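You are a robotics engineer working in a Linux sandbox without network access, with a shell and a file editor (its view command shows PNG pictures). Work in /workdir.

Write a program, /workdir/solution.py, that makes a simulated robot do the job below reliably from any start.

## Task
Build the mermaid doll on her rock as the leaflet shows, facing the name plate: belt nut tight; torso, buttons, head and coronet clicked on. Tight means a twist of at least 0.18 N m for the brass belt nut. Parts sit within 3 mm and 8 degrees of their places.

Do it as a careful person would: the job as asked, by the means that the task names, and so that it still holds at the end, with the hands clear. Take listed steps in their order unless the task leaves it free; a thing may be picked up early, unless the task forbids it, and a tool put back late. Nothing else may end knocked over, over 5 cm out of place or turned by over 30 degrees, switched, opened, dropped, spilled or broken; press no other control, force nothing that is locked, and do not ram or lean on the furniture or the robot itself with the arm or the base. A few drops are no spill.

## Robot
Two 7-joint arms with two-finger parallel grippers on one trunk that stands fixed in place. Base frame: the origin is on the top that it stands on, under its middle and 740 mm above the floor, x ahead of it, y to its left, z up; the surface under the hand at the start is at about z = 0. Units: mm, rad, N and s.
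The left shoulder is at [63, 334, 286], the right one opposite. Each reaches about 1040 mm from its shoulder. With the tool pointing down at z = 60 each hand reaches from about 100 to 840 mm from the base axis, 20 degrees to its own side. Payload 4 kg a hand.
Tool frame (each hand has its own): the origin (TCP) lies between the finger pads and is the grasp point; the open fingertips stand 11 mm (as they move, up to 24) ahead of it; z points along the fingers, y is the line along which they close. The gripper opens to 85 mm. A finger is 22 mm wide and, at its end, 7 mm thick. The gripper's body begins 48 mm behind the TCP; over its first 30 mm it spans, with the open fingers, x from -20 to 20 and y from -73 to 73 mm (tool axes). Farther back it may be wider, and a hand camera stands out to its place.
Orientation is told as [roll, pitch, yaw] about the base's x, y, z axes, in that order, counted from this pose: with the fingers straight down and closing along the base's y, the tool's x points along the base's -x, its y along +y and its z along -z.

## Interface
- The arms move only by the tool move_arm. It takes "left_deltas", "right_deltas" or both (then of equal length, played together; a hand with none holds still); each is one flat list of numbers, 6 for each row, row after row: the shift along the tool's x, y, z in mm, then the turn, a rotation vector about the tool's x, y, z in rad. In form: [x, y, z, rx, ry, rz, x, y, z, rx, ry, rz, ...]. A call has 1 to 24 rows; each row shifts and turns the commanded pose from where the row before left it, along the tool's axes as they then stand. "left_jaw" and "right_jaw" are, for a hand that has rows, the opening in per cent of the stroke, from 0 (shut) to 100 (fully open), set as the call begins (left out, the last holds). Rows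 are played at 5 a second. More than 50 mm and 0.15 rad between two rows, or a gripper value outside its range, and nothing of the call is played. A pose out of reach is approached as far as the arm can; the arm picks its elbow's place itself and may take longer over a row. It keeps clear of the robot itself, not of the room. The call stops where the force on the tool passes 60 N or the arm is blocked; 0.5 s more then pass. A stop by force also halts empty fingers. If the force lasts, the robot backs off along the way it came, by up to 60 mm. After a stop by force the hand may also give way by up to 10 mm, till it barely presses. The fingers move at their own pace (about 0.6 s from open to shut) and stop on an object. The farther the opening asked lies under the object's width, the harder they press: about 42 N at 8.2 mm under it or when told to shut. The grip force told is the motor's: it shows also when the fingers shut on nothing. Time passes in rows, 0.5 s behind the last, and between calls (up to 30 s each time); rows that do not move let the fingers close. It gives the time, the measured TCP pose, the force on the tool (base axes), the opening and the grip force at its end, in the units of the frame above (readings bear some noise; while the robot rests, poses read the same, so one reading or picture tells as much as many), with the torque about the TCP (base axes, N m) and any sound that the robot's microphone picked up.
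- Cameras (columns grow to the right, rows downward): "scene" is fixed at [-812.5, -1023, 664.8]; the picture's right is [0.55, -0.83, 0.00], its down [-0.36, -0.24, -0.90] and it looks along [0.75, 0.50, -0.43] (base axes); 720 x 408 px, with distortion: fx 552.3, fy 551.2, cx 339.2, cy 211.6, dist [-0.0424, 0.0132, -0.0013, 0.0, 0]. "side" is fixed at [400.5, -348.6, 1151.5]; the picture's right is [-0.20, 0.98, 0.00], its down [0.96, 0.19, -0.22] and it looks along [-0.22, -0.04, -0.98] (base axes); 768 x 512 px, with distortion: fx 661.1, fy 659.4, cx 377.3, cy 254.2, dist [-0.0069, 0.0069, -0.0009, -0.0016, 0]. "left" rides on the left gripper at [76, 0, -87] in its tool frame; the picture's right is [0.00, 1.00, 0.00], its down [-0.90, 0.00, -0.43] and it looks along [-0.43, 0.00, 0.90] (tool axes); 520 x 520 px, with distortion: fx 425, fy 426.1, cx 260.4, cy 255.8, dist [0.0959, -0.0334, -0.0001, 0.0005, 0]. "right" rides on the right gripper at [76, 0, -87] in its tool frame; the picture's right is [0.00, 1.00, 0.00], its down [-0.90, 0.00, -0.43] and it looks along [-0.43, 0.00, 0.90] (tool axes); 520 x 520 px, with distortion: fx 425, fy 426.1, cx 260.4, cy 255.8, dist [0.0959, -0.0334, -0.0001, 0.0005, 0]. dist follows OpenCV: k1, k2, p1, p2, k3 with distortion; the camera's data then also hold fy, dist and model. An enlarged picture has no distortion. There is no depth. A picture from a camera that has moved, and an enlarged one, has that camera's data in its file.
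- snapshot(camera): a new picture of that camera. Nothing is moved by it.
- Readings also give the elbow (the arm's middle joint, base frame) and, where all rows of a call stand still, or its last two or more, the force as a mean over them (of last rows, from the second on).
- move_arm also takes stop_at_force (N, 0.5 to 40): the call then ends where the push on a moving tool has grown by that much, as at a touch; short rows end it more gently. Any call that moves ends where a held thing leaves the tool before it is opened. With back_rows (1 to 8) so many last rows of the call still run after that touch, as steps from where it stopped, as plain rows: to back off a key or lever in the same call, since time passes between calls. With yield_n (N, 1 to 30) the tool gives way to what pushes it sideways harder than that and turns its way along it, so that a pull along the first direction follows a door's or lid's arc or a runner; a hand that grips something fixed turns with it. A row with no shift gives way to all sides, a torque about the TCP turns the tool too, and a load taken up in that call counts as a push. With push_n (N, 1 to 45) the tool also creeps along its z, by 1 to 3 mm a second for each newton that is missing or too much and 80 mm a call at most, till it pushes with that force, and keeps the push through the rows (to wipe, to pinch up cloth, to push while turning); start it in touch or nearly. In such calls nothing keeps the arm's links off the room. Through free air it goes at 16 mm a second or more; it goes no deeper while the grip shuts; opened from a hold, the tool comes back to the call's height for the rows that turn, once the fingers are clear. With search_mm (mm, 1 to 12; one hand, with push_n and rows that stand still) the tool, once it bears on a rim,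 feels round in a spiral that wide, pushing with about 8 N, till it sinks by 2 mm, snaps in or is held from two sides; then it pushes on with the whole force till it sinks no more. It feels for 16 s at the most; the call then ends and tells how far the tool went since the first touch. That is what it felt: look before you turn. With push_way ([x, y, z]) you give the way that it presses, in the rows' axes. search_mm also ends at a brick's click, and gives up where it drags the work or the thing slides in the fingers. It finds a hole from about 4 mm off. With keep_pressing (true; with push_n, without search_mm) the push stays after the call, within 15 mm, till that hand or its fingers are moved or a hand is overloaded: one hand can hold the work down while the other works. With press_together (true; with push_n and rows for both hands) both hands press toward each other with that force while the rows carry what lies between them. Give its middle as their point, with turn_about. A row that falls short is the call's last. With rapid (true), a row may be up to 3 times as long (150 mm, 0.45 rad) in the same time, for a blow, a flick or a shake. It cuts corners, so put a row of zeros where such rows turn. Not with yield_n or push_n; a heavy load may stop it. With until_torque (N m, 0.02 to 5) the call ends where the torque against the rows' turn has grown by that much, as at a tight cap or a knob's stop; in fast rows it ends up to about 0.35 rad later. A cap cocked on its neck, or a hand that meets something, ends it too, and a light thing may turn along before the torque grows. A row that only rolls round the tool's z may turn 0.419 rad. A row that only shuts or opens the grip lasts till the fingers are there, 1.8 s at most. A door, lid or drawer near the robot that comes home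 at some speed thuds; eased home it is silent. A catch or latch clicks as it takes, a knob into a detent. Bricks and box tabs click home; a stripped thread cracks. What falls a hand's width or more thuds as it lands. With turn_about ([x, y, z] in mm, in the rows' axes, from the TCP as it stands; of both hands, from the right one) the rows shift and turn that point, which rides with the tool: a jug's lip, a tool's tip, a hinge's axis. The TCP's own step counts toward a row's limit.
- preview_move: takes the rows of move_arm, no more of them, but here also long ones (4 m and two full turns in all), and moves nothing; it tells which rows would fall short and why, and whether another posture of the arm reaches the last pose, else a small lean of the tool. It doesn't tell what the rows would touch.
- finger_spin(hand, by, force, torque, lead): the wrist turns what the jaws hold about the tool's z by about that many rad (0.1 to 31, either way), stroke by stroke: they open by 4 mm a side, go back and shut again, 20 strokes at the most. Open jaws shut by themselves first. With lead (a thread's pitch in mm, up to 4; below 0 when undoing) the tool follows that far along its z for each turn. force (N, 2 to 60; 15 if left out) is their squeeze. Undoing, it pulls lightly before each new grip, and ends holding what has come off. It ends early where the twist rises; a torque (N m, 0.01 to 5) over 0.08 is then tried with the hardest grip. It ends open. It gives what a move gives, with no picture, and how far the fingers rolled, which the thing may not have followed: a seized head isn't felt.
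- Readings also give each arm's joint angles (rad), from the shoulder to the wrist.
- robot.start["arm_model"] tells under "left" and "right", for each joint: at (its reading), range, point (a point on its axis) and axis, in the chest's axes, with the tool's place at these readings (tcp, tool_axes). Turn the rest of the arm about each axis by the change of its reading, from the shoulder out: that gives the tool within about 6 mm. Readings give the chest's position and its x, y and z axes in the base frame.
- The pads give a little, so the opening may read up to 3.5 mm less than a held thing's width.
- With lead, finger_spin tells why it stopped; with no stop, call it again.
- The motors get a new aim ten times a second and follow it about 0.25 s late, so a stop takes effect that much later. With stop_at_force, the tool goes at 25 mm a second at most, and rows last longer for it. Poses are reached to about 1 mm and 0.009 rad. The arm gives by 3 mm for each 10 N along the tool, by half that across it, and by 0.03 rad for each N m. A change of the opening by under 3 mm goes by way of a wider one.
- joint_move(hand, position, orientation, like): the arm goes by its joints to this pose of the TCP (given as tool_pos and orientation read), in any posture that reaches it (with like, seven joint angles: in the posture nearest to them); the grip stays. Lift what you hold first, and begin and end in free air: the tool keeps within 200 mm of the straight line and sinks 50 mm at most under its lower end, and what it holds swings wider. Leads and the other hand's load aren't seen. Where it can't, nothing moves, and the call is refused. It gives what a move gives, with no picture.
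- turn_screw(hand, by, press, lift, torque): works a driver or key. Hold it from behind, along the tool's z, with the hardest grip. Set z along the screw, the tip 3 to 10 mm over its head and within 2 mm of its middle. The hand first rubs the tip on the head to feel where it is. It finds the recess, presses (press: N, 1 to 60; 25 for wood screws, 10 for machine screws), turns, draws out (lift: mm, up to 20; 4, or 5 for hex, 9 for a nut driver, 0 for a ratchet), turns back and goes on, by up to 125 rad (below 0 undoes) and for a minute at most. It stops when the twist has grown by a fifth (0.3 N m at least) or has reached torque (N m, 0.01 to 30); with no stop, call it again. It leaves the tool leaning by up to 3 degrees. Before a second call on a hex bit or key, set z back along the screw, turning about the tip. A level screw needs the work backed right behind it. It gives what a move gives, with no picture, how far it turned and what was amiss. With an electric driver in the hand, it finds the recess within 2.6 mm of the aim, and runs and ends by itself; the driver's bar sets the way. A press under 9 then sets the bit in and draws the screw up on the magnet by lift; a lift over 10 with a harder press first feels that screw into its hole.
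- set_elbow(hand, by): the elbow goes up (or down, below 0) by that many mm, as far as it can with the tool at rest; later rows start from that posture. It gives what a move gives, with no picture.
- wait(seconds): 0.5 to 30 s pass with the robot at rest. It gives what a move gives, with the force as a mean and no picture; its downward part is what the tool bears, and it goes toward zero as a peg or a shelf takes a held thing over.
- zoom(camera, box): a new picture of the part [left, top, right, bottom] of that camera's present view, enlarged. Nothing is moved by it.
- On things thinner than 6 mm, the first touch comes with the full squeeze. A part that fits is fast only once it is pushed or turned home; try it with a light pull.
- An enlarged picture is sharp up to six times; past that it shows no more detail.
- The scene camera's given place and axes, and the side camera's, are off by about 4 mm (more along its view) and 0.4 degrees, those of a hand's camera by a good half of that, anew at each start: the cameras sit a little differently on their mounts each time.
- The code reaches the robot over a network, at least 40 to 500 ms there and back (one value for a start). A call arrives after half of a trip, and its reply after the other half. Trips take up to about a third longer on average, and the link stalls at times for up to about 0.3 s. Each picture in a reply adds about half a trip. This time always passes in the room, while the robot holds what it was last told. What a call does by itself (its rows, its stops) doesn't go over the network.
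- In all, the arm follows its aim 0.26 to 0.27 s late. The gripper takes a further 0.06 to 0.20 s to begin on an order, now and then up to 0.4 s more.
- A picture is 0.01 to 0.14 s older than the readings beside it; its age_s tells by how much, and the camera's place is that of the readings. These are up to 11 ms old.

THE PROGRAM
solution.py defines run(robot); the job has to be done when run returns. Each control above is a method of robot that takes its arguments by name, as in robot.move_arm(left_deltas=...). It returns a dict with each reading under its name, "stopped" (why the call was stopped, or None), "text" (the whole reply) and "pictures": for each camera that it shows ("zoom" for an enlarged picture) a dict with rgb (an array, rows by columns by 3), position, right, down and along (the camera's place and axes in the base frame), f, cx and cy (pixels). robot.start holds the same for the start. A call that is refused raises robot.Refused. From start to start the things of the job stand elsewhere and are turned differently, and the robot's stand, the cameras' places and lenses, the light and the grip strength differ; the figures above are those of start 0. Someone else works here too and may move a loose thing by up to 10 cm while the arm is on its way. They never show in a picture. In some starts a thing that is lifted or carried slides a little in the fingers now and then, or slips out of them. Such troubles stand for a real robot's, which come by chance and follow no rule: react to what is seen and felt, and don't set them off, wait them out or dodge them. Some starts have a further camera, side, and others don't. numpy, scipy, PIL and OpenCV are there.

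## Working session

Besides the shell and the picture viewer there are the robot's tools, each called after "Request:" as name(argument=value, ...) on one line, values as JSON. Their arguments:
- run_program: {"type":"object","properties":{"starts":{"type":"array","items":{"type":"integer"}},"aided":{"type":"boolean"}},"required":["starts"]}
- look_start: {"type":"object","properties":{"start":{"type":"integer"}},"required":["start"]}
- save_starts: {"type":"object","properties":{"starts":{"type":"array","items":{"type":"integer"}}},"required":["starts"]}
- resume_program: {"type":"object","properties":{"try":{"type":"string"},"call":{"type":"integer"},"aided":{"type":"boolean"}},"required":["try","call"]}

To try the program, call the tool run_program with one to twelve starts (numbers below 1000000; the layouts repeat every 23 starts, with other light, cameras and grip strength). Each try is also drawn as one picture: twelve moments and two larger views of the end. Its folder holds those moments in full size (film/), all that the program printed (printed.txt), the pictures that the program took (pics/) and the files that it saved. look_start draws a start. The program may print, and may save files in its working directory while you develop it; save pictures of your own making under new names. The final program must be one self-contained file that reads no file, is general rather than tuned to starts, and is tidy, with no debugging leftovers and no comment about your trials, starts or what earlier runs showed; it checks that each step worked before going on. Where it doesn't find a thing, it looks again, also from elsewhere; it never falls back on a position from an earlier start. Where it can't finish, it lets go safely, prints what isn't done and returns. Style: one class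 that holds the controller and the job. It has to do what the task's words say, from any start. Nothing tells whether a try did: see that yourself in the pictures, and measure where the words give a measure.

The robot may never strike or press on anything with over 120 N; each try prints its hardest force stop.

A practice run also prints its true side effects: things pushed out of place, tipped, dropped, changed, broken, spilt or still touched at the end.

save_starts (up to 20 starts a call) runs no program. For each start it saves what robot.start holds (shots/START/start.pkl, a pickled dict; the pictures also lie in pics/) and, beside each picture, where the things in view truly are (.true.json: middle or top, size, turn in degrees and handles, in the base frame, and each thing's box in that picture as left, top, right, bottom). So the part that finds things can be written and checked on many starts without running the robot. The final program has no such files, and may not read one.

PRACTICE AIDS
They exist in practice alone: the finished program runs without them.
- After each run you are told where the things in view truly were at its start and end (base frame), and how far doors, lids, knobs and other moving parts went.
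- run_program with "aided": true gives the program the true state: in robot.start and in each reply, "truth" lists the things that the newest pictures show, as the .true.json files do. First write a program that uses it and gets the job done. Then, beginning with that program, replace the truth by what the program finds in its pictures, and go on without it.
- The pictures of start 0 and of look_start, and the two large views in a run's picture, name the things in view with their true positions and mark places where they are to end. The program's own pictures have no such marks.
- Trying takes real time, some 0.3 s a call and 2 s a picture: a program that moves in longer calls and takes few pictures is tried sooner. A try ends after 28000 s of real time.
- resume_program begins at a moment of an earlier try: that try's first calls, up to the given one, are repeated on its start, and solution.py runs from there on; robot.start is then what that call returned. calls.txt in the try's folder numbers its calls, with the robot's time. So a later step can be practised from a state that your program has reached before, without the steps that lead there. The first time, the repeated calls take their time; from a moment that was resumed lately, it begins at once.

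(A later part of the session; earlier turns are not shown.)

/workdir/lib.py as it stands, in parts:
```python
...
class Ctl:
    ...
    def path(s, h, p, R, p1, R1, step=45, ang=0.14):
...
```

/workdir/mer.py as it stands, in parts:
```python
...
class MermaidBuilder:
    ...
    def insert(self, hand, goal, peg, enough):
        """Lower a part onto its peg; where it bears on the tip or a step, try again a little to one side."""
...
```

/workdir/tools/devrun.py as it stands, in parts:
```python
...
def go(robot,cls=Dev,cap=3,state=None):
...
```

```bash
cd /workdir && cat src/30_room.py src/40_moves.py src/50_plan.py
```

```text
    # ------------------------------------------------------------------ the arm's reach and the room it needs

    def posture(self, hand, pose, spare=0):
        """Joint angles (radians) with the elbow up, or None where the pose is out of reach; spare keeps a reserve."""
        reach = pose[:3, 3] - WRIST * pose[:3, 2] - SHOULDER[hand]
        length, out = np.linalg.norm(reach), np.hypot(*reach[:2])
        if not 248 + 16 * spare < length < 728 - 12 * spare or out < 105 + 15 * spare:
            return None
        bend = np.arccos((length ** 2 - UPPER_ARM ** 2 - FOREARM ** 2) / (2 * UPPER_ARM * FOREARM))
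        swing = np.arctan2(reach[1], reach[0])
        lift = np.arctan2(out, reach[2]) - np.arctan2(FOREARM * np.sin(bend), UPPER_ARM + FOREARM * np.cos(bend))
        rest = self.frame(yaw=np.degrees(swing), pitch=np.degrees(lift + bend))[:3, :3].T @ pose[:3, :3] * [-1, -1, 1]
        if abs(rest[1, 2]) < 0.03:
            wrist = 0.0, np.arctan2(rest[0, 2], rest[2, 2]), np.arctan2(-rest[1, 0], rest[1, 1])
        else:
            wrist = -np.arctan2(rest[1, 2], rest[0, 2]), np.arccos(rest[2, 2]), -np.arctan2(rest[2, 1], -rest[2, 0])
        if (np.abs([swing, *wrist]) > np.array([2.7, 2.1, 2.03, 3.0]) - 0.08 * spare).any():
            return None
        angles = np.array([swing, lift, 0, bend, *wrist])
        return angles * ([-1, 1, -1, 1, -1, 1, -1] if hand == "left" else 1)

    def chain(self, hand, angles):
        """The elbow's place and the tool's pose at these joint angles."""
        q = np.degrees(angles) * ([-1, 1, -1, 1, -1, 1, -1] if hand == "left" else 1)
        elbow = self.frame(*SHOULDER[hand], q[0], q[1]) @ self.frame(0, 0, UPPER_ARM, -q[2], q[3])
        return elbow[:3, 3], elbow @ self.frame(0, 0, FOREARM, -q[4], q[5]) @ self.frame(0, 0, WRIST, 180 - q[6])

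    @staticmethod
    def fingertip(opening):
        """How far the fingertips stand ahead of the TCP."""
        return np.sqrt(57.15 ** 2 - (opening / 2 - 5.5) ** 2) - 32.55

    def hand_boxes(self, opening):
        """The +y half of the hand as boxes in the tool's frame: pad, finger, links, palm, plug, camera."""
        tip, half = self.fingertip(opening), opening / 2
        return np.array([
            [-11, 11, half, half + 7, tip - 38, tip], [-9, 9, half + 7, half + 14, tip - 38, tip - 5],
            [-19, 19, half + 1, half + 33, tip - 56, tip - 37], [-20, 20, 0.6 * half + 2, half + 40, -60, tip - 56],
            [-20, 20, 0, 30, -95, -48], [-20, 20, 0, 73, -95, -60], [-56, -37, 0, 18, -120, -81],
            [63, 96, 0, 14, -117, -81], [36, 70, 0, 5, -126, -100], [30, 78, 0, 45, -160, -135]])

    def hand_gap(self, pose, opening, points):
        """The least distance of points from the hand and the wrist."""
        local = (points - pose[:3, 3]) @ pose[:3, :3]
        out = np.hypot(local[:, 0], local[:, 1])
        near = (out < 130) & (local[:, 2] < 55)
        local, out = local[near], out[near]
        if not len(local):
            return 30.0
        local[:, 1] = np.abs(local[:, 1])
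        boxes = self.hand_boxes(opening)
        beyond = np.maximum(boxes[:, ::2] - local[:, None], local[:, None] - boxes[:, 1::2])
        gap = (np.linalg.norm(np.maximum(beyond, 0), axis=-1) + np.minimum(beyond.max(-1), 0)).min()
        for radius, first, last in ((38, -200, -92), (55, -370, -200)):
            along = np.maximum(np.maximum(first - local[:, 2], local[:, 2] - last), 0)
            gap = min(gap, np.hypot(np.maximum(out - radius, 0), along).min())
        return min(gap, 30.0)

    def hand_corners(self, pose, opening):
        half = np.array([corner for box in self.hand_boxes(opening) for corner in itertools.product(*box.reshape(3, 2))])
        wrist = [(x, y, z) for x in (-45, 45) for y in (-45, 45) for z in (-200, -280, -360)]
        return self.carry(pose, np.vstack([half, half * [1, -1, 1], wrist]))

    def obstacles(self, *without):
        """Points on the known things that aren't in a hand."""
        return np.vstack([np.zeros((0, 3))] + [self.carry(pose, self.clouds[name]) for name, pose in self.poses.items()
                                               if name not in without])

    def room_gap(self, corners):
        """The least distance from the robot's columns, the leaflets and wall behind the rock, and the other kit."""
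        gaps = [np.hypot(*(corners[:, :2] - shoulder[:2]).T) - 62 + np.maximum(corners[:, 2] - 400, 0)
                for shoulder in SHOULDER.values()]
        gaps.append(np.hypot(*corners[:, :2].T) - 72 + np.clip(corners[:, 2] - 150, 0, 25))
        if self.room is not None:
            across, back, height = self.carry(np.linalg.inv(self.room), corners).T
            for foot, aside in ((212, np.abs(across) - 225), (160, across + 470)):
                gaps.append(np.maximum.reduce([0.87 * (foot + 0.56 * height - back), height - 275, aside]))
            gaps += [np.maximum(across + 415, height - 35), 398 - back]
        return min(gap.min() for gap in gaps)

    def gap(self, hand, pose, opening, points, spare=0):
        """The free room round a hand, or -1 where the arm can't hold that pose."""
        angles = self.posture(hand, pose, spare)
        if angles is None:
            return -1.0
        corners = self.hand_corners(pose, opening)
        lowest = corners[:, 2].min() + 0.5
        if lowest < 0:
            return -1.0
        return min(self.room_gap(corners) - 5 * spare, self.hand_gap(pose, opening, points[points[:, 2] > lowest]))

    # ------------------------------------------------------------------ moving

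    def call(self, control, **arguments):
        reply = getattr(self.robot, control)(**arguments)
        self.readings.update(reply)
        return reply

    def tool(self, hand):
        turn = Rotation.from_euler("xyz", self.readings[hand + "_orientation"]).as_rotvec()
        return self.twist(np.r_[self.readings[hand + "_tool_pos"], turn]) @ POINTING_DOWN

    def opening(self, hand):
        return float(np.clip(self.readings[hand + "_opening"], 0, STROKE))

    def force(self, hand):
        return np.array(self.readings[hand + "_wrist_force"], float)

    def line(self, start, goal, step, turn=0.14):
        """Evenly spaced poses from start to goal, both included."""
        spin = self.untwist(np.linalg.inv(start) @ goal)[3:]
        shift = goal[:3, 3] - start[:3, 3]
        count = max(1, int(np.ceil(max(np.linalg.norm(shift) / step, np.linalg.norm(spin) / turn))))
        return [self.shifted(start @ self.twist(np.r_[0, 0, 0, spin * share]), shift * share)
                for share in np.linspace(0, 1, count + 1)]

    def move(self, hand, *goals, step=45.0, opening=None, rest=0, **options):
        """Go along straight lines through the goals, in rows of one length or one for each goal."""
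        poses = [self.aim[hand]]
        for goal, length in zip(goals, np.broadcast_to(step, len(goals))):
            poses += self.line(poses[-1], goal, length)[1:]
        rows = [self.untwist(np.linalg.inv(a) @ b) for a, b in zip(poses, poses[1:])] + [np.zeros(6)] * rest
        if opening is not None:
            options[hand + "_jaw"] = float(np.clip(100 * opening / STROKE, 0, 100))
        while True:
            reply = self.call("move_arm", **{hand + "_deltas": np.ravel(rows[:24]).tolist()}, **options)
            rows = rows[24:]
            if reply["stopped"] or not rows:
                break
        self.aim[hand] = self.tool(hand) if reply["stopped"] else poses[-1]
        return reply

    def jaws(self, hand, opening):
        self.move(hand, opening=opening, rest=1)

    def rise(self, hand, by, **options):
        return self.move(hand, self.shifted(self.aim[hand], UP * by), **options)

    def is_free(self, hand, poses, opening, points, margin=12.0):
        """Whether the hand and its load keep clear of everything at these poses."""
        for pose in poses:
            if self.gap(hand, pose, opening, points) < margin:
                return False
            if self.load[hand]:
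                load = self.carry(pose @ self.load[hand].pose, self.clouds[self.load[hand].name])
                inside = ((points > load.min(0) - margin) & (points < load.max(0) + margin)).all(1)
                if inside.any() or load[:, 2].min() < min(margin, 12):
                    return False
        angles = np.array([self.posture(hand, pose) for pose in poses])
        return len(poses) < 2 or np.abs(np.diff(angles, axis=0)).max() < 1.0

    def is_upright(self, hand):
        """Whether the arm stands near the elbow-up posture that the plans count on."""
        angles = self.posture(hand, self.tool(hand))
        now = np.array(self.readings[hand + "_joint angles"])
        return angles is not None and np.abs(angles - now).max() < 0.6

    def above(self, hand, pose, height, opening, points):
        """Free ways from a pose up to the travelling height, the straightest first."""
        inward = np.r_[SHOULDER[hand][:2] - (pose[:2, 3] - WRIST * pose[:2, 2]), 0]
        inward /= np.linalg.norm(inward)
        rise = UP * max(height - pose[2, 3], 0)
        for pull in (0, 80, -70, 170, 280, -140):
            for first in (0, 0.3, 0.7) if pull else (0,):
                way = [self.shifted(pose, rise * first), self.shifted(pose, rise + inward * pull)]
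                poses = self.line(pose, way[0], 30)[1:] + self.line(*way, 30)[1:]
                if self.is_free(hand, poses, opening, points, 3.0):
                    yield way[0 if first else 1:]
                    break

    def swing_is_free(self, hand, first, last, opening):
        """Whether the straight way between two postures keeps off the room."""
        poses = [self.chain(hand, angles)[1] for angles in np.linspace(first, last, 14)[1:]]
        return all(self.room_gap(self.hand_corners(pose, opening)) > 6 for pose in poses)

    def route(self, hand, goal, opening, points):
        """The ways up from where the hand is and from its goal, between whose ends the arm may swing."""
        start = self.aim[hand]
        hang = 30 + (-self.clouds[self.load[hand].name][:, 2].min() if self.load[hand] else 0)
        height = max(points[:, 2].max(initial=0) + hang + 65, 380 if self.room is None else 290)
        for level in (height, height + 70):
            rises = list(self.above(hand, start, level, opening, points))
            for fall in self.above(hand, goal, level, opening, points):
                last = self.posture(hand, fall[-1])
                if not rises:
                    return [self.shifted(start, UP * max(level - start[2, 3], 0))], fall
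                for rise in rises:
                    if self.swing_is_free(hand, self.posture(hand, rise[-1]), last, opening):
                        return rise, fall
        self.barred.append((hand, goal))
        raise Setback("there is no free way for the %s hand" % hand)

    def straight_way(self, hand, goal, opening, points):
        """Goals that lead straight to a pose or over what lies between, if that keeps the arm in its posture."""
        start, last = self.aim[hand], self.posture(hand, goal)
        if not self.is_upright(hand) or last is None:
            return None
        change = np.abs(last - self.readings[hand + "_joint angles"])
        if change[0] > 0.9 or np.linalg.norm(self.untwist(np.linalg.inv(start) @ goal)[3:]) > 1.9:
            return None
        openings = [opening] if self.load[hand] else [opening, opening / 2, 0]
        if all(self.is_free(hand, self.line(start, goal, 15)[1:], each, points, 15) for each in openings):
            return [goal]
        for height in max(start[2, 3], goal[2, 3]) + np.arange(0, 200, 45):
            first, second = (self.shifted(end, UP * (height - end[2, 3])) for end in (start, goal))
            if (all(self.is_free(hand, self.line(first, second, 20), each, points, 25) for each in openings)
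                    and self.is_free(hand, self.line(start, first, 20)[1:], self.opening(hand), points, 2)
                    and self.is_free(hand, self.line(second, goal, 20), opening, points, 2)):
                return [first, second, goal]
        return None

    def swing(self, hand, goal):
        """Go by the joints to a pose, or to one above it where the robot finds no way."""
        for pose in (self.shifted(goal, UP * height) for height in (0, 80, 160)):
            angles = self.posture(hand, pose)
            if angles is None:
                continue
            orientation = Rotation.from_matrix((pose @ POINTING_DOWN)[:3, :3]).as_euler("xyz")
            try:
                self.check(self.call("joint_move", hand=hand, position=pose[:3, 3].tolist(),
                                     orientation=orientation.tolist(), like=angles.tolist()))
            except self.robot.Refused:
                continue
            self.aim[hand] = pose
            return
        raise Setback("the %s arm finds no way there" % hand)

    def travel(self, hand, goal, opening=None):
        """Take a hand through free air: along straight lines if it can, else by its joints, high over everything."""
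        points = self.obstacles()
        wide = max(self.opening(hand), opening or 0)
        way = self.straight_way(hand, goal, wide, points)
        if way is None:
            rise, fall = self.route(hand, goal, wide, points)
            if np.linalg.norm(rise[-1][:3, 3] - self.aim[hand][:3, 3]) > 5:
                self.check(self.move(hand, *rise))
            self.swing(hand, fall[-1])
            way = fall[::-1] + [goal]
        elif len(way) > 1 and opening is not None and abs(opening - self.opening(hand)) > 3:
            self.check(self.move(hand, way.pop(0)))
        self.arrive(hand, goal, self.move(hand, *way, opening=opening, rest=2))

    def check(self, reply):
        if reply["stopped"]:
            raise Setback("a move was stopped: %s" % reply["stopped"])

    def arrive(self, hand, goal, reply):
        """Make sure that a hand has got to its goal."""
        self.check(reply)
        for _ in range(2):
            miss = self.untwist(np.linalg.inv(self.tool(hand)) @ goal)
            if np.linalg.norm(miss[:3]) < 6 and np.linalg.norm(miss[3:]) < 0.04:
                return
            self.aim[hand] = self.tool(hand)
            self.check(self.move(hand, goal, step=5, stop_at_force=10, rest=2))
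        self.aim[hand] = self.tool(hand)
        self.barred.append((hand, goal))
        raise Setback("the %s hand fell short" % hand)

    def park(self, hand):
        """Fold an arm away on its own side."""
        side = 1 if hand == "left" else -1
        goal = self.frame(*SHOULDER[hand][:2], 430, side * 105) @ self.frame(270, yaw=180) @ POINTING_DOWN
        if np.linalg.norm(self.tool(hand)[:3, 3] - goal[:3, 3]) > 30:
            self.travel(hand, goal, None if self.load[hand] else STROKE)

    def use(self, hand):
        self.park("right" if hand == "left" else "left")
        self.hand = hand

    # ------------------------------------------------------------------ choosing a grip

    def grips(self, name, tilt):
        """Poses of the tool in a part's frame, each with the part's width; a tilt above 0 lowers the camera's side."""
        sin, cos = np.sin(np.radians(abs(tilt))), np.cos(np.radians(tilt))
        cloud = self.clouds[name]
        for (x, y, z), width, closings in PARTS[name].grips:
            floor = np.clip(0.5 * z - 1.5, 0, 1.2) if z > 0 else -np.inf
            corner = z - 11 * sin - 8 * cos
            cross = min(8 * sin / cos + max(floor - corner, 0) * sin, 5.5) if abs(z) > 4 else min(0.5 * abs(tilt), 7.5)
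            for closing in closings:
                tip = self.frame(x, y, max(corner, floor) + (11 - cross) * sin, closing, -tilt) @ POINTING_DOWN
                grip = tip @ self.frame(-np.sign(tilt) * cross, 0, -self.fingertip(width))
                if self.hand_gap(grip, width, cloud) > -0.75:
                    yield grip, width

    def seat(self, name):
        """Where a part is to end."""
        part = PARTS[name]
        place = self.carry(self.poses[part.host], part.place)
        return self.frame(*place, self.yaw_of(self.poses["torso" if name.endswith("arm") else "rock"]))

    def strain(self, hand, pose):
        """A cost for coming near the ends of the joints' ranges."""
        angles = np.abs(self.posture(hand, pose))
        return 25 * np.maximum([angles[6] - 2.4, angles[5] - 1.8, 0.3 - angles[5], angles[3] - 2.25, 0.7 - angles[3],
                                angles[4] - 1.1, angles[0] - 1.7], 0).sum()

    def is_barred(self, hand, pose):
        return any(other == hand and np.linalg.norm(barred[:2, 3] - pose[:2, 3]) < 25
                   and np.linalg.norm(barred[:3, :3] - pose[:3, :3]) < 0.5 for other, barred in self.barred)

    def awkwardness(self, hand, pose, opening, rise, points, spare=1):
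        """What it costs to come straight down to a pose from so far above it."""
        if spare and self.is_barred(hand, pose):
            return np.inf
        least = np.inf
        for height in np.linspace(0, rise, 2 + int(rise / 45)):
            least = min(least, self.gap(hand, self.shifted(pose, UP * height), opening, points, spare))
            if least < 0.3 + 2 * spare:
                return np.inf
        return 60 / least + self.strain(hand, pose)

    def fall(self, name, grip, width):
        """How far above its seat a part must be let go for its rod to stay clear of the hand."""
        peg = PARTS[name].peg
        for height in range(30, peg + 4, 3):
            if self.hand_gap(grip, width + 8, UP[None] * height) < 7:
                return max(peg + 3 - height, 0)
        return 0

    def around(self, name, pose):
        """Points on the other things near a part at this pose, without the peg that goes through it."""
        points = self.obstacles(name)
        out = np.linalg.norm(points[:, :2] - pose[:2, 3], axis=1)
        return points[(out > 4) & (out < 330)]

    def spins(self, name):
        """The turns about its own axis that leave a part looking the same."""
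        return [self.frame(yaw=turn) for turn in range(0, 360, PARTS[name].period or 15)]

    def ending(self, hand, name, grip, width, goal, points, spare=1):
        """What it costs to bring a part, gripped so, down on its peg."""
        fall = self.fall(name, grip, width)
        return (self.awkwardness(hand, self.shifted(goal @ grip, UP * fall), width + 8, PARTS[name].peg - fall + 40,
                                 points, spare) + fall * (0.1 if PARTS[name].period else 0.02))

    def takes(self, name, pose, hand, tilt):
        """The ways for a hand at this tilt to take a part that lies at this pose."""
        points = self.around(name, pose)
        for grip, width in self.grips(name, tilt):
            for spin in self.spins(name) if PARTS[name].period else [np.eye(4)]:
                cost = self.awkwardness(hand, pose @ spin @ grip, width + 12, 70, points)
                if cost < np.inf:
                    cost += 0.35 * abs(tilt) + 3 * (tilt > 0) + 3 * (hand != self.hand)
                    yield Choice(cost + 8 * (width != PARTS[name].grips[0].width), hand, spin @ grip, width)

    def choose(self, name, pose):
        """The best way to take a part from this pose and fit it with the same grip, or None."""
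        goal, best = self.seat(name), None
        points = self.around(name, goal)
        for tilt, hand in itertools.product(TILTS, HANDS):
            if abs(tilt) > PARTS[name].tilt or best and 0.35 * abs(tilt) + 4 > best.cost:
                continue
            endings = {}
            for choice, spin in itertools.product(self.takes(name, pose, hand, tilt), self.spins(name)):
                key = (choice.width, *(spin @ choice.grip)[:3, 1].round(2) + 0.0)
                if key not in endings:
                    endings[key] = self.ending(hand, name, spin @ choice.grip, choice.width, goal, points)
                swing = abs(self.wrap(self.yaw_of(goal @ spin) - self.yaw_of(pose)))
                cost = choice.cost + endings[key] + 0.02 * swing
                if cost < (best.cost if best else np.inf):
                    best = choice._replace(cost=cost)
        return best

    def clearance(self, name, pose, points):
        """The least level distance of a part at this pose from other things and from the room."""
        own = self.carry(pose, self.clouds[name])
        low = points[points[:, 2] < own[:, 2].max() + 10]
        return min(self.room_gap(own), cKDTree(own[:, :2]).query(low[:, :2], distance_upper_bound=60)[0].min(initial=60))

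    def choose_slide(self, name):
        """A grip with which a part can be slid over the table to a handier place, and that place."""
        pose, points = self.poses[name], self.around(name, self.poses[name])
        takes = sorted((choice for tilt, hand in itertools.product(TILTS, HANDS)
                        for choice in self.takes(name, pose, hand, tilt)), key=lambda choice: choice.cost)
        least = min(self.clearance(name, pose, points) - 0.5, 6)
        for length in (50, 90, 130, 170):
            found = []
            for heading in np.radians(np.arange(0, 360, 20)):
                way = self.line(pose, self.shifted(pose, length * np.r_[np.cos(heading), np.sin(heading), 0]), 10)
                if all(self.clearance(name, step, points) > least for step in way[1:]):
                    found.append((self.clearance(name, way[-1], points), heading, way))
            for _, _, way in sorted(found, reverse=True)[:6]:
                choice = next((choice for choice in takes if all(
                    self.gap(choice.hand, step @ choice.grip, choice.width + 12, points) > 2 for step in way)), None)
                after = choice and self.choose(name, way[-1])
                if after and after.cost < 36:
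                    return choice, way[-1]
        return None, None
```

```bash
cd /workdir && cat src/60_find.py src/70_job.py
```

```text
    # ------------------------------------------------------------------ finding things

    def turns(self, name, step):
        period = PARTS[name].period if name in PARTS else 180 if name == "boulder" else 360
        return range(0, period or 1, step)

    def spot(self, view, name, level=0.0):
        """Guesses, the best first, of where a thing stands in a picture from above."""
        under = self.on_level(view, view["centre"] - [0, 30], level)
        guesses = [self.frame(*under, turn) for turn in self.turns(name, 12)]
        others, found = self.obstacles(), []
        for match in self.matches(view, self.shapes[name], guesses, np.inf, 5):
            place = match.pose[:3, 3]
            pixels = self.project(view, self.carry(match.pose, self.clouds[name][::7]))
            shown = ((pixels > 0) & (pixels < PICTURE)).all(1) & (self.first_hits(view, pixels, view["hand"])[1] < 0)
            taken = (np.linalg.norm(others[:, :2] - place[:2], axis=1) < 6).any()
            far = self.room is not None and np.linalg.norm(place - self.room[:3, 3]) > 560
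            if match.score > 0.15 and shown.mean() > 0.8 and self.room_gap(place[None]) > 0 and not (taken or far):
                found.append(match.pose)
        return found[:3]

    def examine(self, hand, name, guess, doubt, turns):
        """Measure a standing thing that is within doubt (mm) of a guess, turned by about one of the turns."""
        view = self.close_up(hand, self.carry(guess, self.clouds[name]), doubt + 5)
        shape, others = self.shapes[name], self.company(view, name)
        starts = [match.pose for match in self.matches(view, shape, [self.turned(guess, turn) for turn in turns],
                                                       doubt, 3, others)] if doubt > 4 else []
        lean = 3 if guess[2, 3] > 50 else 0
        spread = (3, 3, 0.2 * lean, lean, lean, 6 if len(self.turns(name, 1)) > 1 else 0)
        reach = max(3, np.ptp(self.clouds[name], axis=0).max() / 20)
        return self.best(self.fit([view], shape, start, spread, reach, others, self.frame(*start[:3, 3]))
                         for start in [guess] + starts), view

    def recognise_rock(self, hand, view):
        """Find the rock by its outline, and tell its front from its back by the pins and what stands on it."""
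        before = self.missing.get("rock", np.eye(4))
        doll = {name: self.missing[name] for name in self.fitted}
        shape = self.merged(before, dict(doll, rock=before))
        for guess in self.spot(view, "boulder"):
            rough, close = self.examine(hand, "boulder", guess, 20, (-8, -4, 0, 4, 8))
            match = self.best(self.fit([close], shape, self.turned(rough.pose, back + turn), (3, 3, 0, 0, 0, 3), 5,
                                       self.company(close)) for back in (0, 180) for turn in (-5, 0, 5))
            if match.score > SEEN:
                self.poses["rock"] = match.pose
                self.poses.update({name: match.pose @ np.linalg.inv(before) @ pose for name, pose in doll.items()})
                return

    def recognise_tray(self, hand, view):
        """Find the tray by its outline and what is still on it, and with it those parts."""
        names = [name for name in ON_TRAY if name not in self.fitted and name not in self.taken]
        layout = {name: self.frame(*ON_TRAY[name]) for name in names}
        shape = self.merged(np.eye(4), dict(layout, tray=np.eye(4)))
        middle = self.frame(*self.middle("tray", np.eye(4))[:2])
        for guess in self.spot(view, "tray"):
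            rough, close = self.examine(hand, "tray", guess, 20, (-8, -4, 0, 4, 8))
            match = self.best(self.fit([close], shape, rough.pose @ middle @ self.frame(yaw=turn) @ np.linalg.inv(middle),
                                       (3, 3, 0, 0, 0, 2), 6) for turn in (0, 90, 180, 270))
            if match.score > 0.6 * SEEN:
                self.poses["tray"] = match.pose
                self.poses.update({name: match.pose @ pose for name, pose in layout.items()})
                return

    def recognise(self, hand, view, name):
        if name == "rock":
            return self.recognise_rock(hand, view)
        if name == "tray":
            return self.recognise_tray(hand, view)
        for guess in self.spot(view, name):
            match, _ = self.examine(hand, name, guess, 16, self.turns(name, 12))
            if match.score > SEEN:
                self.poses[name] = match.pose
                return

    def stations(self, names):
        """Places to look down on: where these things were last seen, round the rock, and along the table."""
        for name in names:
            if name in self.missing and name not in self.poses:
                yield self.missing[name][:2, 3], 420
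        if self.room is not None:
            for across, back in ((-260, 0), (210, 0), (-280, 140), (-280, -130), (-120, -160), (120, -160), (280, 80)):
                yield self.carry(self.room, [across, back, 0])[:2], 520
        for x, y in itertools.product((280, 400, 160), (20, -350, 350, -700, 700)):
            yield (x, y), 520

    def search(self, *names):
        """Look down from one place after another until all these things are found."""
        for place, distance in self.stations(names):
            point = np.r_[place, 0]
            near = sorted(HANDS, key=lambda hand: np.linalg.norm(point - SHOULDER[hand]) + 200 * (hand != self.hand))
            hand = next((hand for hand in near if self.viewpoints(hand, point, distance, (-25, -10))), None)
            if hand is None:
                continue
            try:
                self.go_and_see(hand, point, distance, (-25, -10))
            except Setback:
                continue
            view = self.snapshot(hand)
            for name in names:
                if name not in self.poses:
                    self.recognise(hand, view, name)
            if all(name in self.poses for name in names):
                return
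        raise Setback("not found: %s" % ", ".join(name for name in names if name not in self.poses))

    def lose(self, *names):
        self.missing.update({name: self.poses.pop(name) for name in names if name in self.poses})

    def calibrate(self, hand):
        """Find how a camera sits on its mount from four views of the rock, or of parts within the hand's reach."""
        for name in [name for name in ("rock", *PARTS) if name in self.poses]:
            stands = [pose for cost, _, pose in self.viewpoints(hand, self.middle(name, self.poses[name]), 320, (0, -25))
                      if cost < 3]
            rolls = np.array([self.posture(hand, pose)[6] for pose in stands])
            if len(stands) > 12 and np.ptp(rolls) > 3.5:
                break
        else:
            return
        pose, views = self.poses[name], []
        group = {name: pose} if name == "rock" else {
            other: at for other, at in self.poses.items() if other in PARTS and np.linalg.norm(at - pose) < 150}
        shape = self.merged(pose, group)
        self.use(hand)
        for roll in np.linspace(rolls.min(), rolls.max(), 4):
            self.travel(hand, stands[np.abs(rolls - roll).argmin()], STROKE)
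            views.append(self.close_up(hand, self.carry(pose, np.vstack([piece["points"] for piece in shape])), 12))
        mount = self.mount[hand]
        for reach, turns in ((14, (0,)), (5, (-5, 0, 5, 175, 180, 185) if name == "rock" else (0,)), (2, (0,))):
            match = self.best(self.fit(views, shape, self.turned(pose, turn), (4, 4, 0, 0, 0, 3), reach,
                                       camera=(3, 3, 3, 0.2, 0.2, 0.2)) for turn in turns)
            pose, mount = match.pose, mount @ match.mount
            views = [dict(view, pose=view["pose"] @ match.mount) for view in views]
        if match.score < SEEN:
            self.lose(*group)
            raise Setback("the %s camera could not be calibrated" % hand)
        self.mount[hand] = mount
        if name == "rock":
            self.poses[name] = pose

    def survey(self):
        """Find the rock, the tray and the loose parts, and calibrate both cameras."""
        if "rock" not in self.poses:
            self.search("rock")
        first = self.hand
        self.calibrate(first)
        self.room = self.poses["rock"]
        self.search("tray", *(name for name in PARTS if name not in ON_TRAY))
        self.calibrate("right" if first == "left" else "left")

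    # ------------------------------------------------------------------ taking a part

    def see_load(self, hand, free=False):
        """Measure how a part lies between the fingers; returns the view."""
        name, held, width = self.load[hand]
        if self.opening(hand) < width - 5:
            raise Setback("the %s has slipped out" % name)
        view = self.close_up(hand, self.carry(self.tool(hand) @ held, self.clouds[name]), 8)
        pose, others = view["tool"] @ held, self.company(view, name)
        axes = view["tool"] @ self.frame(z=self.fingertip(width) - 5)
        turn = bool(PARTS[name].period)
        firm = (1, 0.5, 0.2, 1.5, 1.5, 4 * turn) if free else (0.4, 0.2, 0.1, 0.4, 0.7, turn)
        match, slid = (self.fit([view], self.shapes[name], pose, spread, reach, others, axes)
                       for spread, reach in ((firm, 2), ((2, 0.4, 3, 1, 6, 3 * turn), 7)))
        if slid.score > match.score + 0.07:
            match = slid
        self.load[hand] = Load(name, np.linalg.inv(view["tool"]) @ match.pose, width)
        self.aim[hand] = view["tool"]
        return view

    def grasp(self, name, choice):
        """Come down on a part, looking on the way, and shut the fingers on it."""
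        _, hand, grip, width = choice
        planned = self.poses[name]
        self.use(hand)
        self.travel(hand, self.shifted(self.upright(planned) @ grip, UP * 70), width + 12)
        for height, doubt in ((14, 12), (0, 3)):
            match, view = self.examine(hand, name, self.poses[name], doubt, (0, -10, 10)[:len(self.turns(name, 12))])
            if match.score < SEEN:
                self.lose(name, *["tray"] * (name in ON_TRAY and name not in self.taken))
                raise Setback("the %s is not where it was" % name)
            self.poses[name] = match.pose
            if np.linalg.norm(self.carry(match.pose - planned, self.clouds[name]), axis=1).mean() > 7:
                raise Setback("the %s has moved" % name)
            self.aim[hand] = view["tool"]
            goal = self.shifted(self.upright(match.pose) @ grip, UP * height)
            level = self.shifted(goal, UP * max(view["tool"][2, 3] - goal[2, 3] - 8, 0))
            self.check(self.move(hand, level, goal, step=5 if height else 3, stop_at_force=7, rest=1))
        self.jaws(hand, 0)
        if abs(self.opening(hand) + 0.5 - width) > 3.5:
            raise Setback("the fingers did not shut on the %s" % name)
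        held = np.linalg.inv(self.tool(hand)) @ self.poses.pop(name)
        self.load[hand] = Load(name, self.shifted(held, [0, -(held @ grip)[1, 3], 0]), width)
        self.taken.add(name)
        self.see_load(hand, free=True)

    def let_go(self, hand, rise):
        """Open the fingers a little and draw them up; returns where the part was let go."""
        name, held, width = self.load[hand]
        pose = self.tool(hand) @ held
        self.jaws(hand, self.opening(hand) + 8)
        self.load[hand] = None
        self.poses[name] = pose
        self.check(self.move(hand, *(self.shifted(self.aim[hand], UP * by) for by in (20, max(rise, 25))),
                             step=(6, 25)))
        return pose

    def slide(self, name):
        """Shift a part over the table, just clear of it, to where it is easier to take."""
        choice, place = self.choose_slide(name)
        if choice is None:
            return
        shift, hand = place[:3, 3] - self.poses[name][:3, 3], choice.hand
        self.grasp(name, choice)
        start = self.aim[hand]
        self.check(self.move(hand, self.shifted(start, UP * 3), self.shifted(start, shift + UP * 3), step=(2, 5),
                             stop_at_force=8))
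        self.rise(hand, -3.5, step=1, stop_at_force=3)
        pose = self.let_go(hand, 70)
        self.poses[name] = self.frame(*pose[:2, 3], 0, self.yaw_of(pose))

    def take(self, name):
        """Get a part into a hand, with a grip in which it can be fitted."""
        if name in ON_TRAY and name not in self.taken and "tray" not in self.poses:
            self.search("tray")
        if name not in self.poses:
            self.search(name)
        choice = self.choose(name, self.poses[name])
        if (choice is None or choice.cost > 36) and self.poses[name][2, 3] < 3:
            self.slide(name)
            choice = self.choose(name, self.poses[name])
        if choice is None:
            raise Setback("there is no free grip on the %s" % name)
        self.grasp(name, choice)
        hand, hang = choice.hand, -min(self.clouds[name][:, 2].min(), 0)
        self.check(self.rise(hand, 18, step=3, stop_at_force=12))
        self.check(self.rise(hand, 55 + hang / 2, step=20))

    # ------------------------------------------------------------------ fitting a part

    def see_doll(self, hand, *without):
        """Measure where the rock now stands with all that is on it."""
        doll = {name: self.poses[name] for name in ("rock", *self.fitted)}
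        points = np.vstack([self.carry(pose, self.clouds[name][::5]) for name, pose in doll.items()])
        view = self.close_up(hand, points, 3)
        rock, others = doll["rock"], self.company(view, *doll, *without)
        match = self.fit([view], self.merged(rock, doll), rock, (2, 2, 0, 0, 0, 1), 4, others)
        if match.score < SEEN:
            self.lose(*doll)
            raise Setback("the rock is not where it was")
        self.poses.update({name: match.pose @ np.linalg.inv(rock) @ pose for name, pose in doll.items()})

    def peg_of(self, name):
        """The pieces of its host's shape that a part goes over."""
        part = PARTS[name]
        return [piece for piece in self.shapes[part.host] if piece["colour"] in ("brass", "wood")
                and np.linalg.norm(piece["middle"][:2] - part.place[:2]) < 3]

    def see_peg(self, hand, name):
        """Measure a part's host and then its peg alone."""
        part = PARTS[name]
        seat, host = self.seat(name), self.poses[part.host]
        view = self.close_up(hand, self.carry(seat, [[0, 0, max(part.peg - 45, -8)], [0, 0, part.peg]]), 38)
        others = self.company(view, part.host)
        if part.host != "rock":
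            host = self.fit([view], self.shapes[part.host], host, (0.7, 0.7, 0, 0, 0, 1), 2, others).pose
        peg = self.peg_of(name)
        rest = [piece for piece in self.shapes[part.host] if all(piece is not other for other in peg)]
        self.poses[part.host] = self.fit([view], peg, host, (0.6, 0.6, 0, 0, 0, 0), 2, others + [(rest, host)]).pose

    def sight_height(self, name, tool):
        """How far above its seat a held part must be for the camera to see the tip of its peg."""
        seat, peg = self.seat(name), PARTS[name].peg
        eye = self.carry(tool, CAMERA[:3, 3])
        for height in range(peg + 30, peg + 110, 10):
            view = dict(pose=self.frame(*eye + UP * height), f=1.0, centre=np.zeros(2))
            view["pose"] = view["pose"] @ POINTING_DOWN
            view["inverse"] = np.linalg.inv(view["pose"])
            pixels = self.project(view, self.carry(seat, [[0, 0, peg + 8]]))
            if self.first_hits(view, pixels, [(self.shapes[name], self.shifted(seat, UP * height))])[1][0] < 0:
                return height
        return peg + 70

    def lower(self, hand, goal, peg):
        """Look at a held part and bring it down to a goal until it touches; returns how far above it stays."""
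        here = self.see_load(hand)["tool"]
        tool = goal @ np.linalg.inv(self.load[hand].pose)
        way = here[2, 3] - tool[2, 3]
        marks = [(way - 0.7, 1.5), (way - 7, 1.0), (peg - 30, 2.0), (6, 5.0)]
        marks = [(height, step) for k, (height, step) in enumerate(marks)
                 if 0 < height < min([way] + [mark[0] for mark in marks[:k]])] + [(-1, 1.5)]
        self.move(hand, *(self.shifted(tool, UP * height) for height, _ in marks), step=[step for _, step in marks],
                  stop_at_force=6)
        return self.tool(hand)[2, 3] - tool[2, 3]

    def insert(self, hand, goal, peg, enough):
        """Lower a part onto its peg; where it bears on the tip or a step, try again a little to one side."""
        centre, lowest, tries = np.zeros(3), peg, 0
        for _ in range(24):
            offset = centre + PECKS[tries] * (1 if lowest > peg - 3 else 0.7)
            left = self.lower(hand, self.shifted(goal, offset), peg)
            if left < enough:
                return
            tries += 1
            if left < lowest - 3:
                centre, lowest, tries = offset, left, 0
            if tries == len(PECKS):
                break
            self.rise(hand, 2.5, step=2.5, rest=1)
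        raise Setback("the %s does not go down on its peg" % self.load[hand].name)

    def press(self, hand):
        """Press down, harder each time, until there is a click."""
        for force in (14, 24, 36):
            if "click" in self.rise(hand, -force / 3 - 6, step=1.2, stop_at_force=force)["text"]:
                return True
        return False

    def tighten(self, hand):
        """Spin the nut down its thread until the twist rises."""
        for _ in range(5):
            reply = self.call("finger_spin", hand=hand, by=20, force=20, torque=NUT_TORQUE, lead=1)
            self.aim[hand] = self.tool(hand)
            if "twist" in (reply["stopped"] or ""):
                return True
        return False

    def put(self, hand):
        """Fit the part that a hand holds; returns how far it had to fall and whether it is fast."""
        name, held, width = self.load[hand]
        part, grip = PARTS[name], np.linalg.inv(held)
        if "rock" not in self.poses:
            self.search("rock")
        points = self.around(name, self.seat(name))
        cost, _, spin = min((self.ending(hand, name, spin @ grip, width, self.seat(name), points, 0) + 1.2 * np.linalg.norm(
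            self.untwist(np.linalg.inv(self.aim[hand]) @ self.seat(name) @ spin @ grip)[3:]), k, spin)
            for k, spin in enumerate(self.spins(name)))
        if cost == np.inf:
            raise Setback("the %s can't be fitted with this grip" % name)
        fall, tool = self.fall(name, grip, width), self.seat(name) @ spin @ grip
        self.use(hand)
        self.travel(hand, self.shifted(tool, UP * self.sight_height(name, tool)))
        self.see_doll(hand)
        self.see_peg(hand, name)
        goal = self.seat(name) @ spin
        for height in (12, 3):
            self.see_load(hand)
            tool = self.shifted(goal, UP * (part.peg + height)) @ np.linalg.inv(self.load[hand].pose)
            level = self.shifted(tool, UP * max(self.aim[hand][2, 3] - tool[2, 3] - 4, 0))
            self.check(self.move(hand, level, tool, step=(5, 5 if height > 3 else 2), stop_at_force=7, rest=1))
        enough = 9 if part.fixing == "thread" else min(4.5, 0.55 * part.peg) + min(fall, 10)
        self.insert(hand, self.shifted(goal, UP * fall), part.peg - fall, enough)
        fast = {"click": self.press, "thread": self.tighten}[part.fixing](hand) if part.fixing else True
        self.let_go(hand, part.peg - fall + 25)
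        return fall, fast

    def inspect(self, hand, name, fall):
        """Measure a part on its peg: how far it stands above its seat, leans and is turned."""
        part = PARTS[name]
        seat = self.seat(name)
        self.poses[name] = seat
        self.go_and_see(hand, self.middle(name, seat), 190 + 0.6 * part.peg, (0, 15, -12, -25))
        self.see_doll(hand)
        seat = self.seat(name)
        view = self.close_up(hand, np.vstack([self.carry(self.shifted(seat, UP * height), self.clouds[name])
                                              for height in (0, fall)]), 10)
        others, spread = self.company(view, name), (0.5, 0.5, 3, 1.5, 1.5, 8 * bool(part.period))
        match = self.fit([view], self.shapes[name], seat, spread, 4, others)
        if match.score < 1.4 * SEEN:
            match = self.best([match] + [
                self.fit([view], self.shapes[name], self.shifted(self.turned(seat, turn), UP * height), spread, 4, others)
                for height in range(0, fall + 12, 6) for turn in (0, -14, 14, -28, 28)[:len(self.turns(name, 72))]])
        self.poses[name] = match.pose
        if match.score < SEEN:
            self.lose(name)
            raise Setback("the %s is not on its peg" % name)
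        if abs(match.pose[2, 3] - seat[2, 3]) < 1.5:
            self.poses[name] = self.fit([view], self.shapes[name], self.frame(*seat[:3, 3], self.yaw_of(match.pose)),
                                        (0.4, 0.4, 0, 0, 0, spread[5]), 2, others).pose
        turn = self.wrap(self.yaw_of(match.pose) - self.yaw_of(seat), part.period) if part.period else 0.0
        return match.pose[2, 3] - seat[2, 3], self.lean_of(match.pose), turn

    def add(self, name):
        """Take a part, fit it and check it."""
        if not self.load[self.hand]:
            self.take(name)
        hand = self.hand
        fall, fast = self.put(hand)
        height, lean, turn = self.inspect(hand, name, fall)
        self.fitted.append(name)

    def recover(self):
        """After a setback, draw the hand up into free air and note a part that has left it."""
        hand, load = self.hand, self.load[self.hand]
        if load and self.opening(hand) < load.width - 5:
            self.missing[load.name] = self.tool(hand) @ load.pose
            self.load[hand] = None
        if not self.load[hand]:
            self.jaws(hand, min(self.opening(hand) + 9, STROKE))
        if self.aim[hand][2, 3] < 200:
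            self.rise(hand, 60, step=5, stop_at_force=15, rest=2)
        self.aim[hand] = self.tool(hand)

    def attempt(self, step, *arguments):
        """Try a step several times; returns whether it was done."""
        for _ in range(6):
            try:
                step(*arguments)
                return True
            except Setback as setback:
                print("Setback: %s." % setback)
                self.recover()
        return False

    def build(self):
        if self.fitted or self.attempt(self.survey):
            for name in PARTS:
                if name not in self.fitted and not self.attempt(self.add, name):
                    break
        for hand in HANDS:
            self.attempt(self.park, hand)
        left = [name for name in PARTS if name not in self.fitted]
        print("Not done: %s." % ", ".join(left) if left else "The mermaid is built.")


def run(robot):
    MermaidBuilder(robot).build()
```

```bash
cd /workdir && cat tools/devrun.py lg tools/vv.py build.py; ls runs
```

```text
"""Development wrapper: logs to log.txt, keeps pictures and states."""
import os; os.environ['OMP_NUM_THREADS']=os.environ['OPENBLAS_NUM_THREADS']='1'
import sys; sys.path.insert(0,'/workdir'); sys.path.insert(0,'/workdir/tools')
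import shutil,time,pickle,traceback,re,inspect
shutil.copy('/workdir/mer.py','mer_used.py'); sys.path.insert(0,os.getcwd())
from mer_used import *
import mer_used
cv2.setNumThreads(1)
np.set_printoptions(precision=1,suppress=True,linewidth=200)
STATE=('poses','load','missing','taken','fitted','room','aim','hand','mount','white','barred')
class Dev(MermaidBuilder):
    def __init__(s,robot):
        if 'left_tool_pos' not in robot.start: robot.start.update(robot.wait(seconds=0.5))
        if not all(h in robot.start.get('pictures',{}) for h in HANDS): robot.start['pictures']={h:robot.snapshot(camera=h)['pictures'][h] for h in HANDS}
        super().__init__(robot); s.n=0; s.k=0; s.t0=time.time(); s.f=open('log.txt','w'); os.makedirs('v',exist_ok=True); s.tag='survey'; s.truth={}
        mer_used.print=lambda *a:(s.log(*a),print(*a) if not str(a[0]).startswith('Setback') else None)
    def log(s,*a): print('[%d %.0fs]'%(s.n,s.readings.get('time',0)),*a,file=s.f,flush=True)
    def call(s,control,**a):
        r=super().call(control,**a); s.n+=1; who=[f.function for f in inspect.stack(0)[1:5] if f.function not in('move','rise','call','check','jaws')][:1]
        for t in r.get('truth') or []: s.truth[t['name']]=t
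        if control not in('zoom','snapshot'):
            ex={k:v for k,v in r.items() if v is not None and not k.startswith(('left_','right_','chest','stopped','left joints','right joints')) and k not in('text','time','pictures','truth')}
            st=(r.get('stopped') or '').replace('the force on the tool changed by as much as was asked','FORCE').split('; the commanded')[0]
            if st or ex or control=='finger_spin': s.log('  ',who,control,st[:160],ex or '','F',s.force(s.hand),'w %.1f z %.1f'%(s.opening(s.hand),s.tool(s.hand)[2,3]))
        return r
    def make_view(s,hand,picture):
        v=super().make_view(hand,picture); s.k+=1; v['k']=s.k
        d=dict(picture); d['rgb']=cv2.imencode('.jpg',picture['rgb'],[1,95])[1]
        pickle.dump(dict(hand=hand,picture=d,opening=s.opening(hand),tag=s.tag,state={k:getattr(s,k) for k in STATE}|{'load':{h:l and tuple(l) for h,l in s.load.items()}},truth=s.readings.get('truth')),open('v/%03d.pkl'%s.k,'wb'))
        return v
    def fit(s,*a,**k):
        m=super().fit(*a,**k); s.last=m; s.scores=getattr(s,'scores',[])[-5:]+[m.score]; return m
    def d(s,a,b): 
        t=s.untwist(np.linalg.inv(s.upright(a))@b)-s.untwist(np.linalg.inv(s.upright(a))@a); return str(t*[1,1,1,57.3,57.3,57.3])
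    def examine(s,hand,name,guess,doubt,turns):
        m,v=super().examine(hand,name,guess,doubt,turns); s.log(' examine #%d'%s.k,hand[0],name,'%.2f'%m.score,m.pose[:3,3],'%.0f'%s.yaw_of(m.pose),'d',s.d(guess,m.pose)); return m,v
    def recognise(s,hand,view,name):
        super().recognise(hand,view,name)
        if name in('rock','tray'): s.log(' recognise',name,name in s.poses,np.array(getattr(s,'scores',[]))*100)
    def calibrate(s,hand):
        super().calibrate(hand); s.log(' calibrate',hand,'%.2f'%s.last.score,s.untwist(s.mount[hand])*[1,1,1,1e3,1e3,1e3],s.poses['rock'][:2,3],'%.1f'%s.yaw_of(s.poses['rock']))
    def grasp(s,name,c):
        s.log(' grasp',name,c.hand,'cost %.0f tilt %.0f w %d'%(c.cost,np.degrees(np.arcsin(-(c.grip[2,0]))),c.width)); super().grasp(name,c)
    def jaws(s,hand,o):
        z=s.aim[hand][2,3]; super().jaws(hand,o); s.log(' jaws %.0f: w %.1f grip %.0f dz %.1f'%(o,s.opening(hand),s.readings[hand+'_grasp_force'],s.tool(hand)[2,3]-z),s.force(hand))
    def travel(s,hand,goal,opening=None):
        super().travel(hand,goal,opening)
        if not s.is_upright(hand): s.log(' NOT UPRIGHT',hand,np.array(s.readings[hand+'_joint angles']),s.posture(hand,s.tool(hand)))
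    def arrive(s,hand,goal,reply):
        try: super().arrive(hand,goal,reply)
        except Setback: s.log(' short',goal[:3,3],s.tool(hand)[:3,3],np.array(s.readings[hand+'_joint angles']),s.posture(hand,goal),reply['text'][:300]); raise
    def see_load(s,hand,free=False):
        a=s.load[hand].pose; v=super().see_load(hand,free); b=s.load[hand].pose; T=v['tool']@b; n=s.load[hand].name
        e=np.r_[(b-a)[:3,3],np.degrees(s.untwist(b@np.linalg.inv(a))[3:])]
        rel=(T[:3,3]-s.seat(n)[:3,3]) if PARTS[n].host in s.poses and not free else ''
        s.log(' load #%d'%s.k,'%.2f/%.2f'%tuple(s.scores[-2:]),e,'w %.1f'%s.opening(hand),'to seat',rel); return v
    def see_doll(s,hand,*w):
        a=s.poses['rock']
        try: super().see_doll(hand,*w)
        finally: s.log(' doll #%d %.2f'%(s.k,s.last.score),s.d(a,s.last.pose))
    def see_peg(s,hand,name):
        h=PARTS[name].host; a=s.poses[h]; super().see_peg(hand,name); s.log(' peg #%d'%s.k,np.array(s.scores[-2:])*100,s.d(a,s.poses[h]))
    def lower(s,hand,goal,peg):
        r=super().lower(hand,goal,peg); s.log(' lower left %.1f of %d'%(r,peg),'F',s.force(hand)); return r
    def press(s,hand):
        r=super().press(hand); s.log(' press',r); return r
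    def inspect(s,hand,name,fall):
        try: r=super().inspect(hand,name,fall)
        except Setback: s.log(' inspect #%d'%s.k,np.array(s.scores)*100); raise
        s.log(' INSPECT #%d'%s.k,name,'%.2f'%max(s.scores[-1:]),'height %.1f lean %.1f turn %.1f'%r,'xy',(s.poses[name]-s.seat(name))[:2,3]); return r
    def add(s,name):
        s.tag=name; s.save(name); s.log('==',name,'real %.0f cpu %.0f'%(time.time()-s.t0,time.process_time())); super().add(name)
    def save(s,tag):
        pickle.dump(({k:getattr(s,k) for k in STATE}|{'load':{h:l and tuple(l) for h,l in s.load.items()}},s.n),open('state_%s_%d.pkl'%(tag.replace(' ','_'),s.n),'wb'))
    def restore(s,path):
        st,s.n=pickle.load(open(path,'rb')); s.__dict__.update(st); s.load={h:l and Load(*l) for h,l in s.load.items()}
    cap=3; tmax=1e9
    def recover(s,*a):
        super().recover(*a); s.cap-=1
        if s.cap<0: raise Quit()
    def search(s,*names):
        s.log(' search',names); t=s.tmax; s.tmax=min(t,s.readings['time']+200)
        try: super().search(*names)
        finally: s.tmax=t
    def snapshot(s,hand):
        if s.readings['time']>s.tmax: raise Quit()
        return super().snapshot(hand)
class Quit(Exception): pass
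def go(robot,cls=Dev,cap=3,state=None):
    s=cls(robot); s.cap=cap
    try:
        if state: s.restore(state)
        s.build()
    except Quit: s.log('QUIT'); print('quit at',s.tag)
    except Exception: s.log(traceback.format_exc()); print(traceback.format_exc()[-400:])
    s.log('END real %.0f cpu %.0f'%(time.time()-s.t0,time.process_time()))
#!/bin/bash
# lg RUN [from-pattern] [n]
f=runs/$1/log.txt
awk -v p="${2:-== urchin}" '$0~p{s=1} s' $f | cut -c1-${W:-170} | sed 's/move_arm stopped in row/row/; s/ (left hand)//; s/ (right hand)//; s/  */ /g; s/-0\. /0 /g; s/0\. /0 /g; s/-0\.\]/0]/; s/0\.\]/0]/' | head -${3:-1000}
"""Loads the pictures (v/NNN.pkl) of a dev run, with the program's state at that moment."""
import sys; sys.path.insert(0,'/workdir'); sys.path.insert(0,'/workdir/tools')
from offline import *
def vload(run,k):
    f=glob.glob(f'/workdir/runs/{run}')[0] if '_' in str(run) else None
    d=pickle.load(open(f'{f}/v/{k:03d}.pkl','rb')); p=dict(d['picture']); p['rgb']=cv2.imdecode(p['rgb'],1)
    M.__dict__.update(d['state']); M.load={h:l and Load(*l) for h,l in M.load.items()}
    M.readings[d['hand']+'_opening']=d['opening']; v=M.make_view(d['hand'],p); v['name']='%s #%d %s'%(run[:3]+'/'+run.split('start')[1],k,d['tag']); v['truth']=d['truth']; v['raw']=p['rgb']
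    return v
def known(v):
    P=dict(M.poses); l=M.load[v['side']]
    if l: P[l.name]=v['tool']@l.pose
    return P
if __name__=='__main__':
    a=sys.argv[1:]; n=int(a.pop(0)); size=int(a.pop(0)); ims=[]; ov=False
    for x in a:
        if x=='o': ov=True
        elif x=='n': ov=False
        elif '_' in x: run=x
        else:
            ks=range(int(x.split('-')[0]),int(x.split('-')[-1])+1)
            for k in ks:
                v=vload(run,k); ims.append(overlay(v,M.company(v) if ov else [],size))
    sheet(ims,n)
import glob,sys
src=''.join(open(f).read() for f in sorted(glob.glob('/workdir/src/[0-9]*.py')))
open('/workdir/mer.py','w').write(src)
if len(sys.argv)>1: open('/workdir/solution.py','w').write(src)
003_start1
004_start1
005_start1
006_start1
007_start1
008_start1
009_start1
010_start1
011_start1
012_start1
013_start1
014_start1
014_start24
015_start100
015_start101
015_start102
015_start103
015_start104
015_start105
015_start106
015_start107
015_start112
015_start114
015_start115
015_start117
016_start1
016_start2
017_start1
017_start2
018_start2
019_start1
019_start2
019_start22
019_start5
020_start5
021_start5
```

```bash
cd /workdir && cat > solution.py <<'E'
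import sys; sys.path.insert(0,'/workdir/tools')
from devrun import *
def run(robot): go(robot,cap=8)
E
python3 build.py
```

```text
(no output)
```

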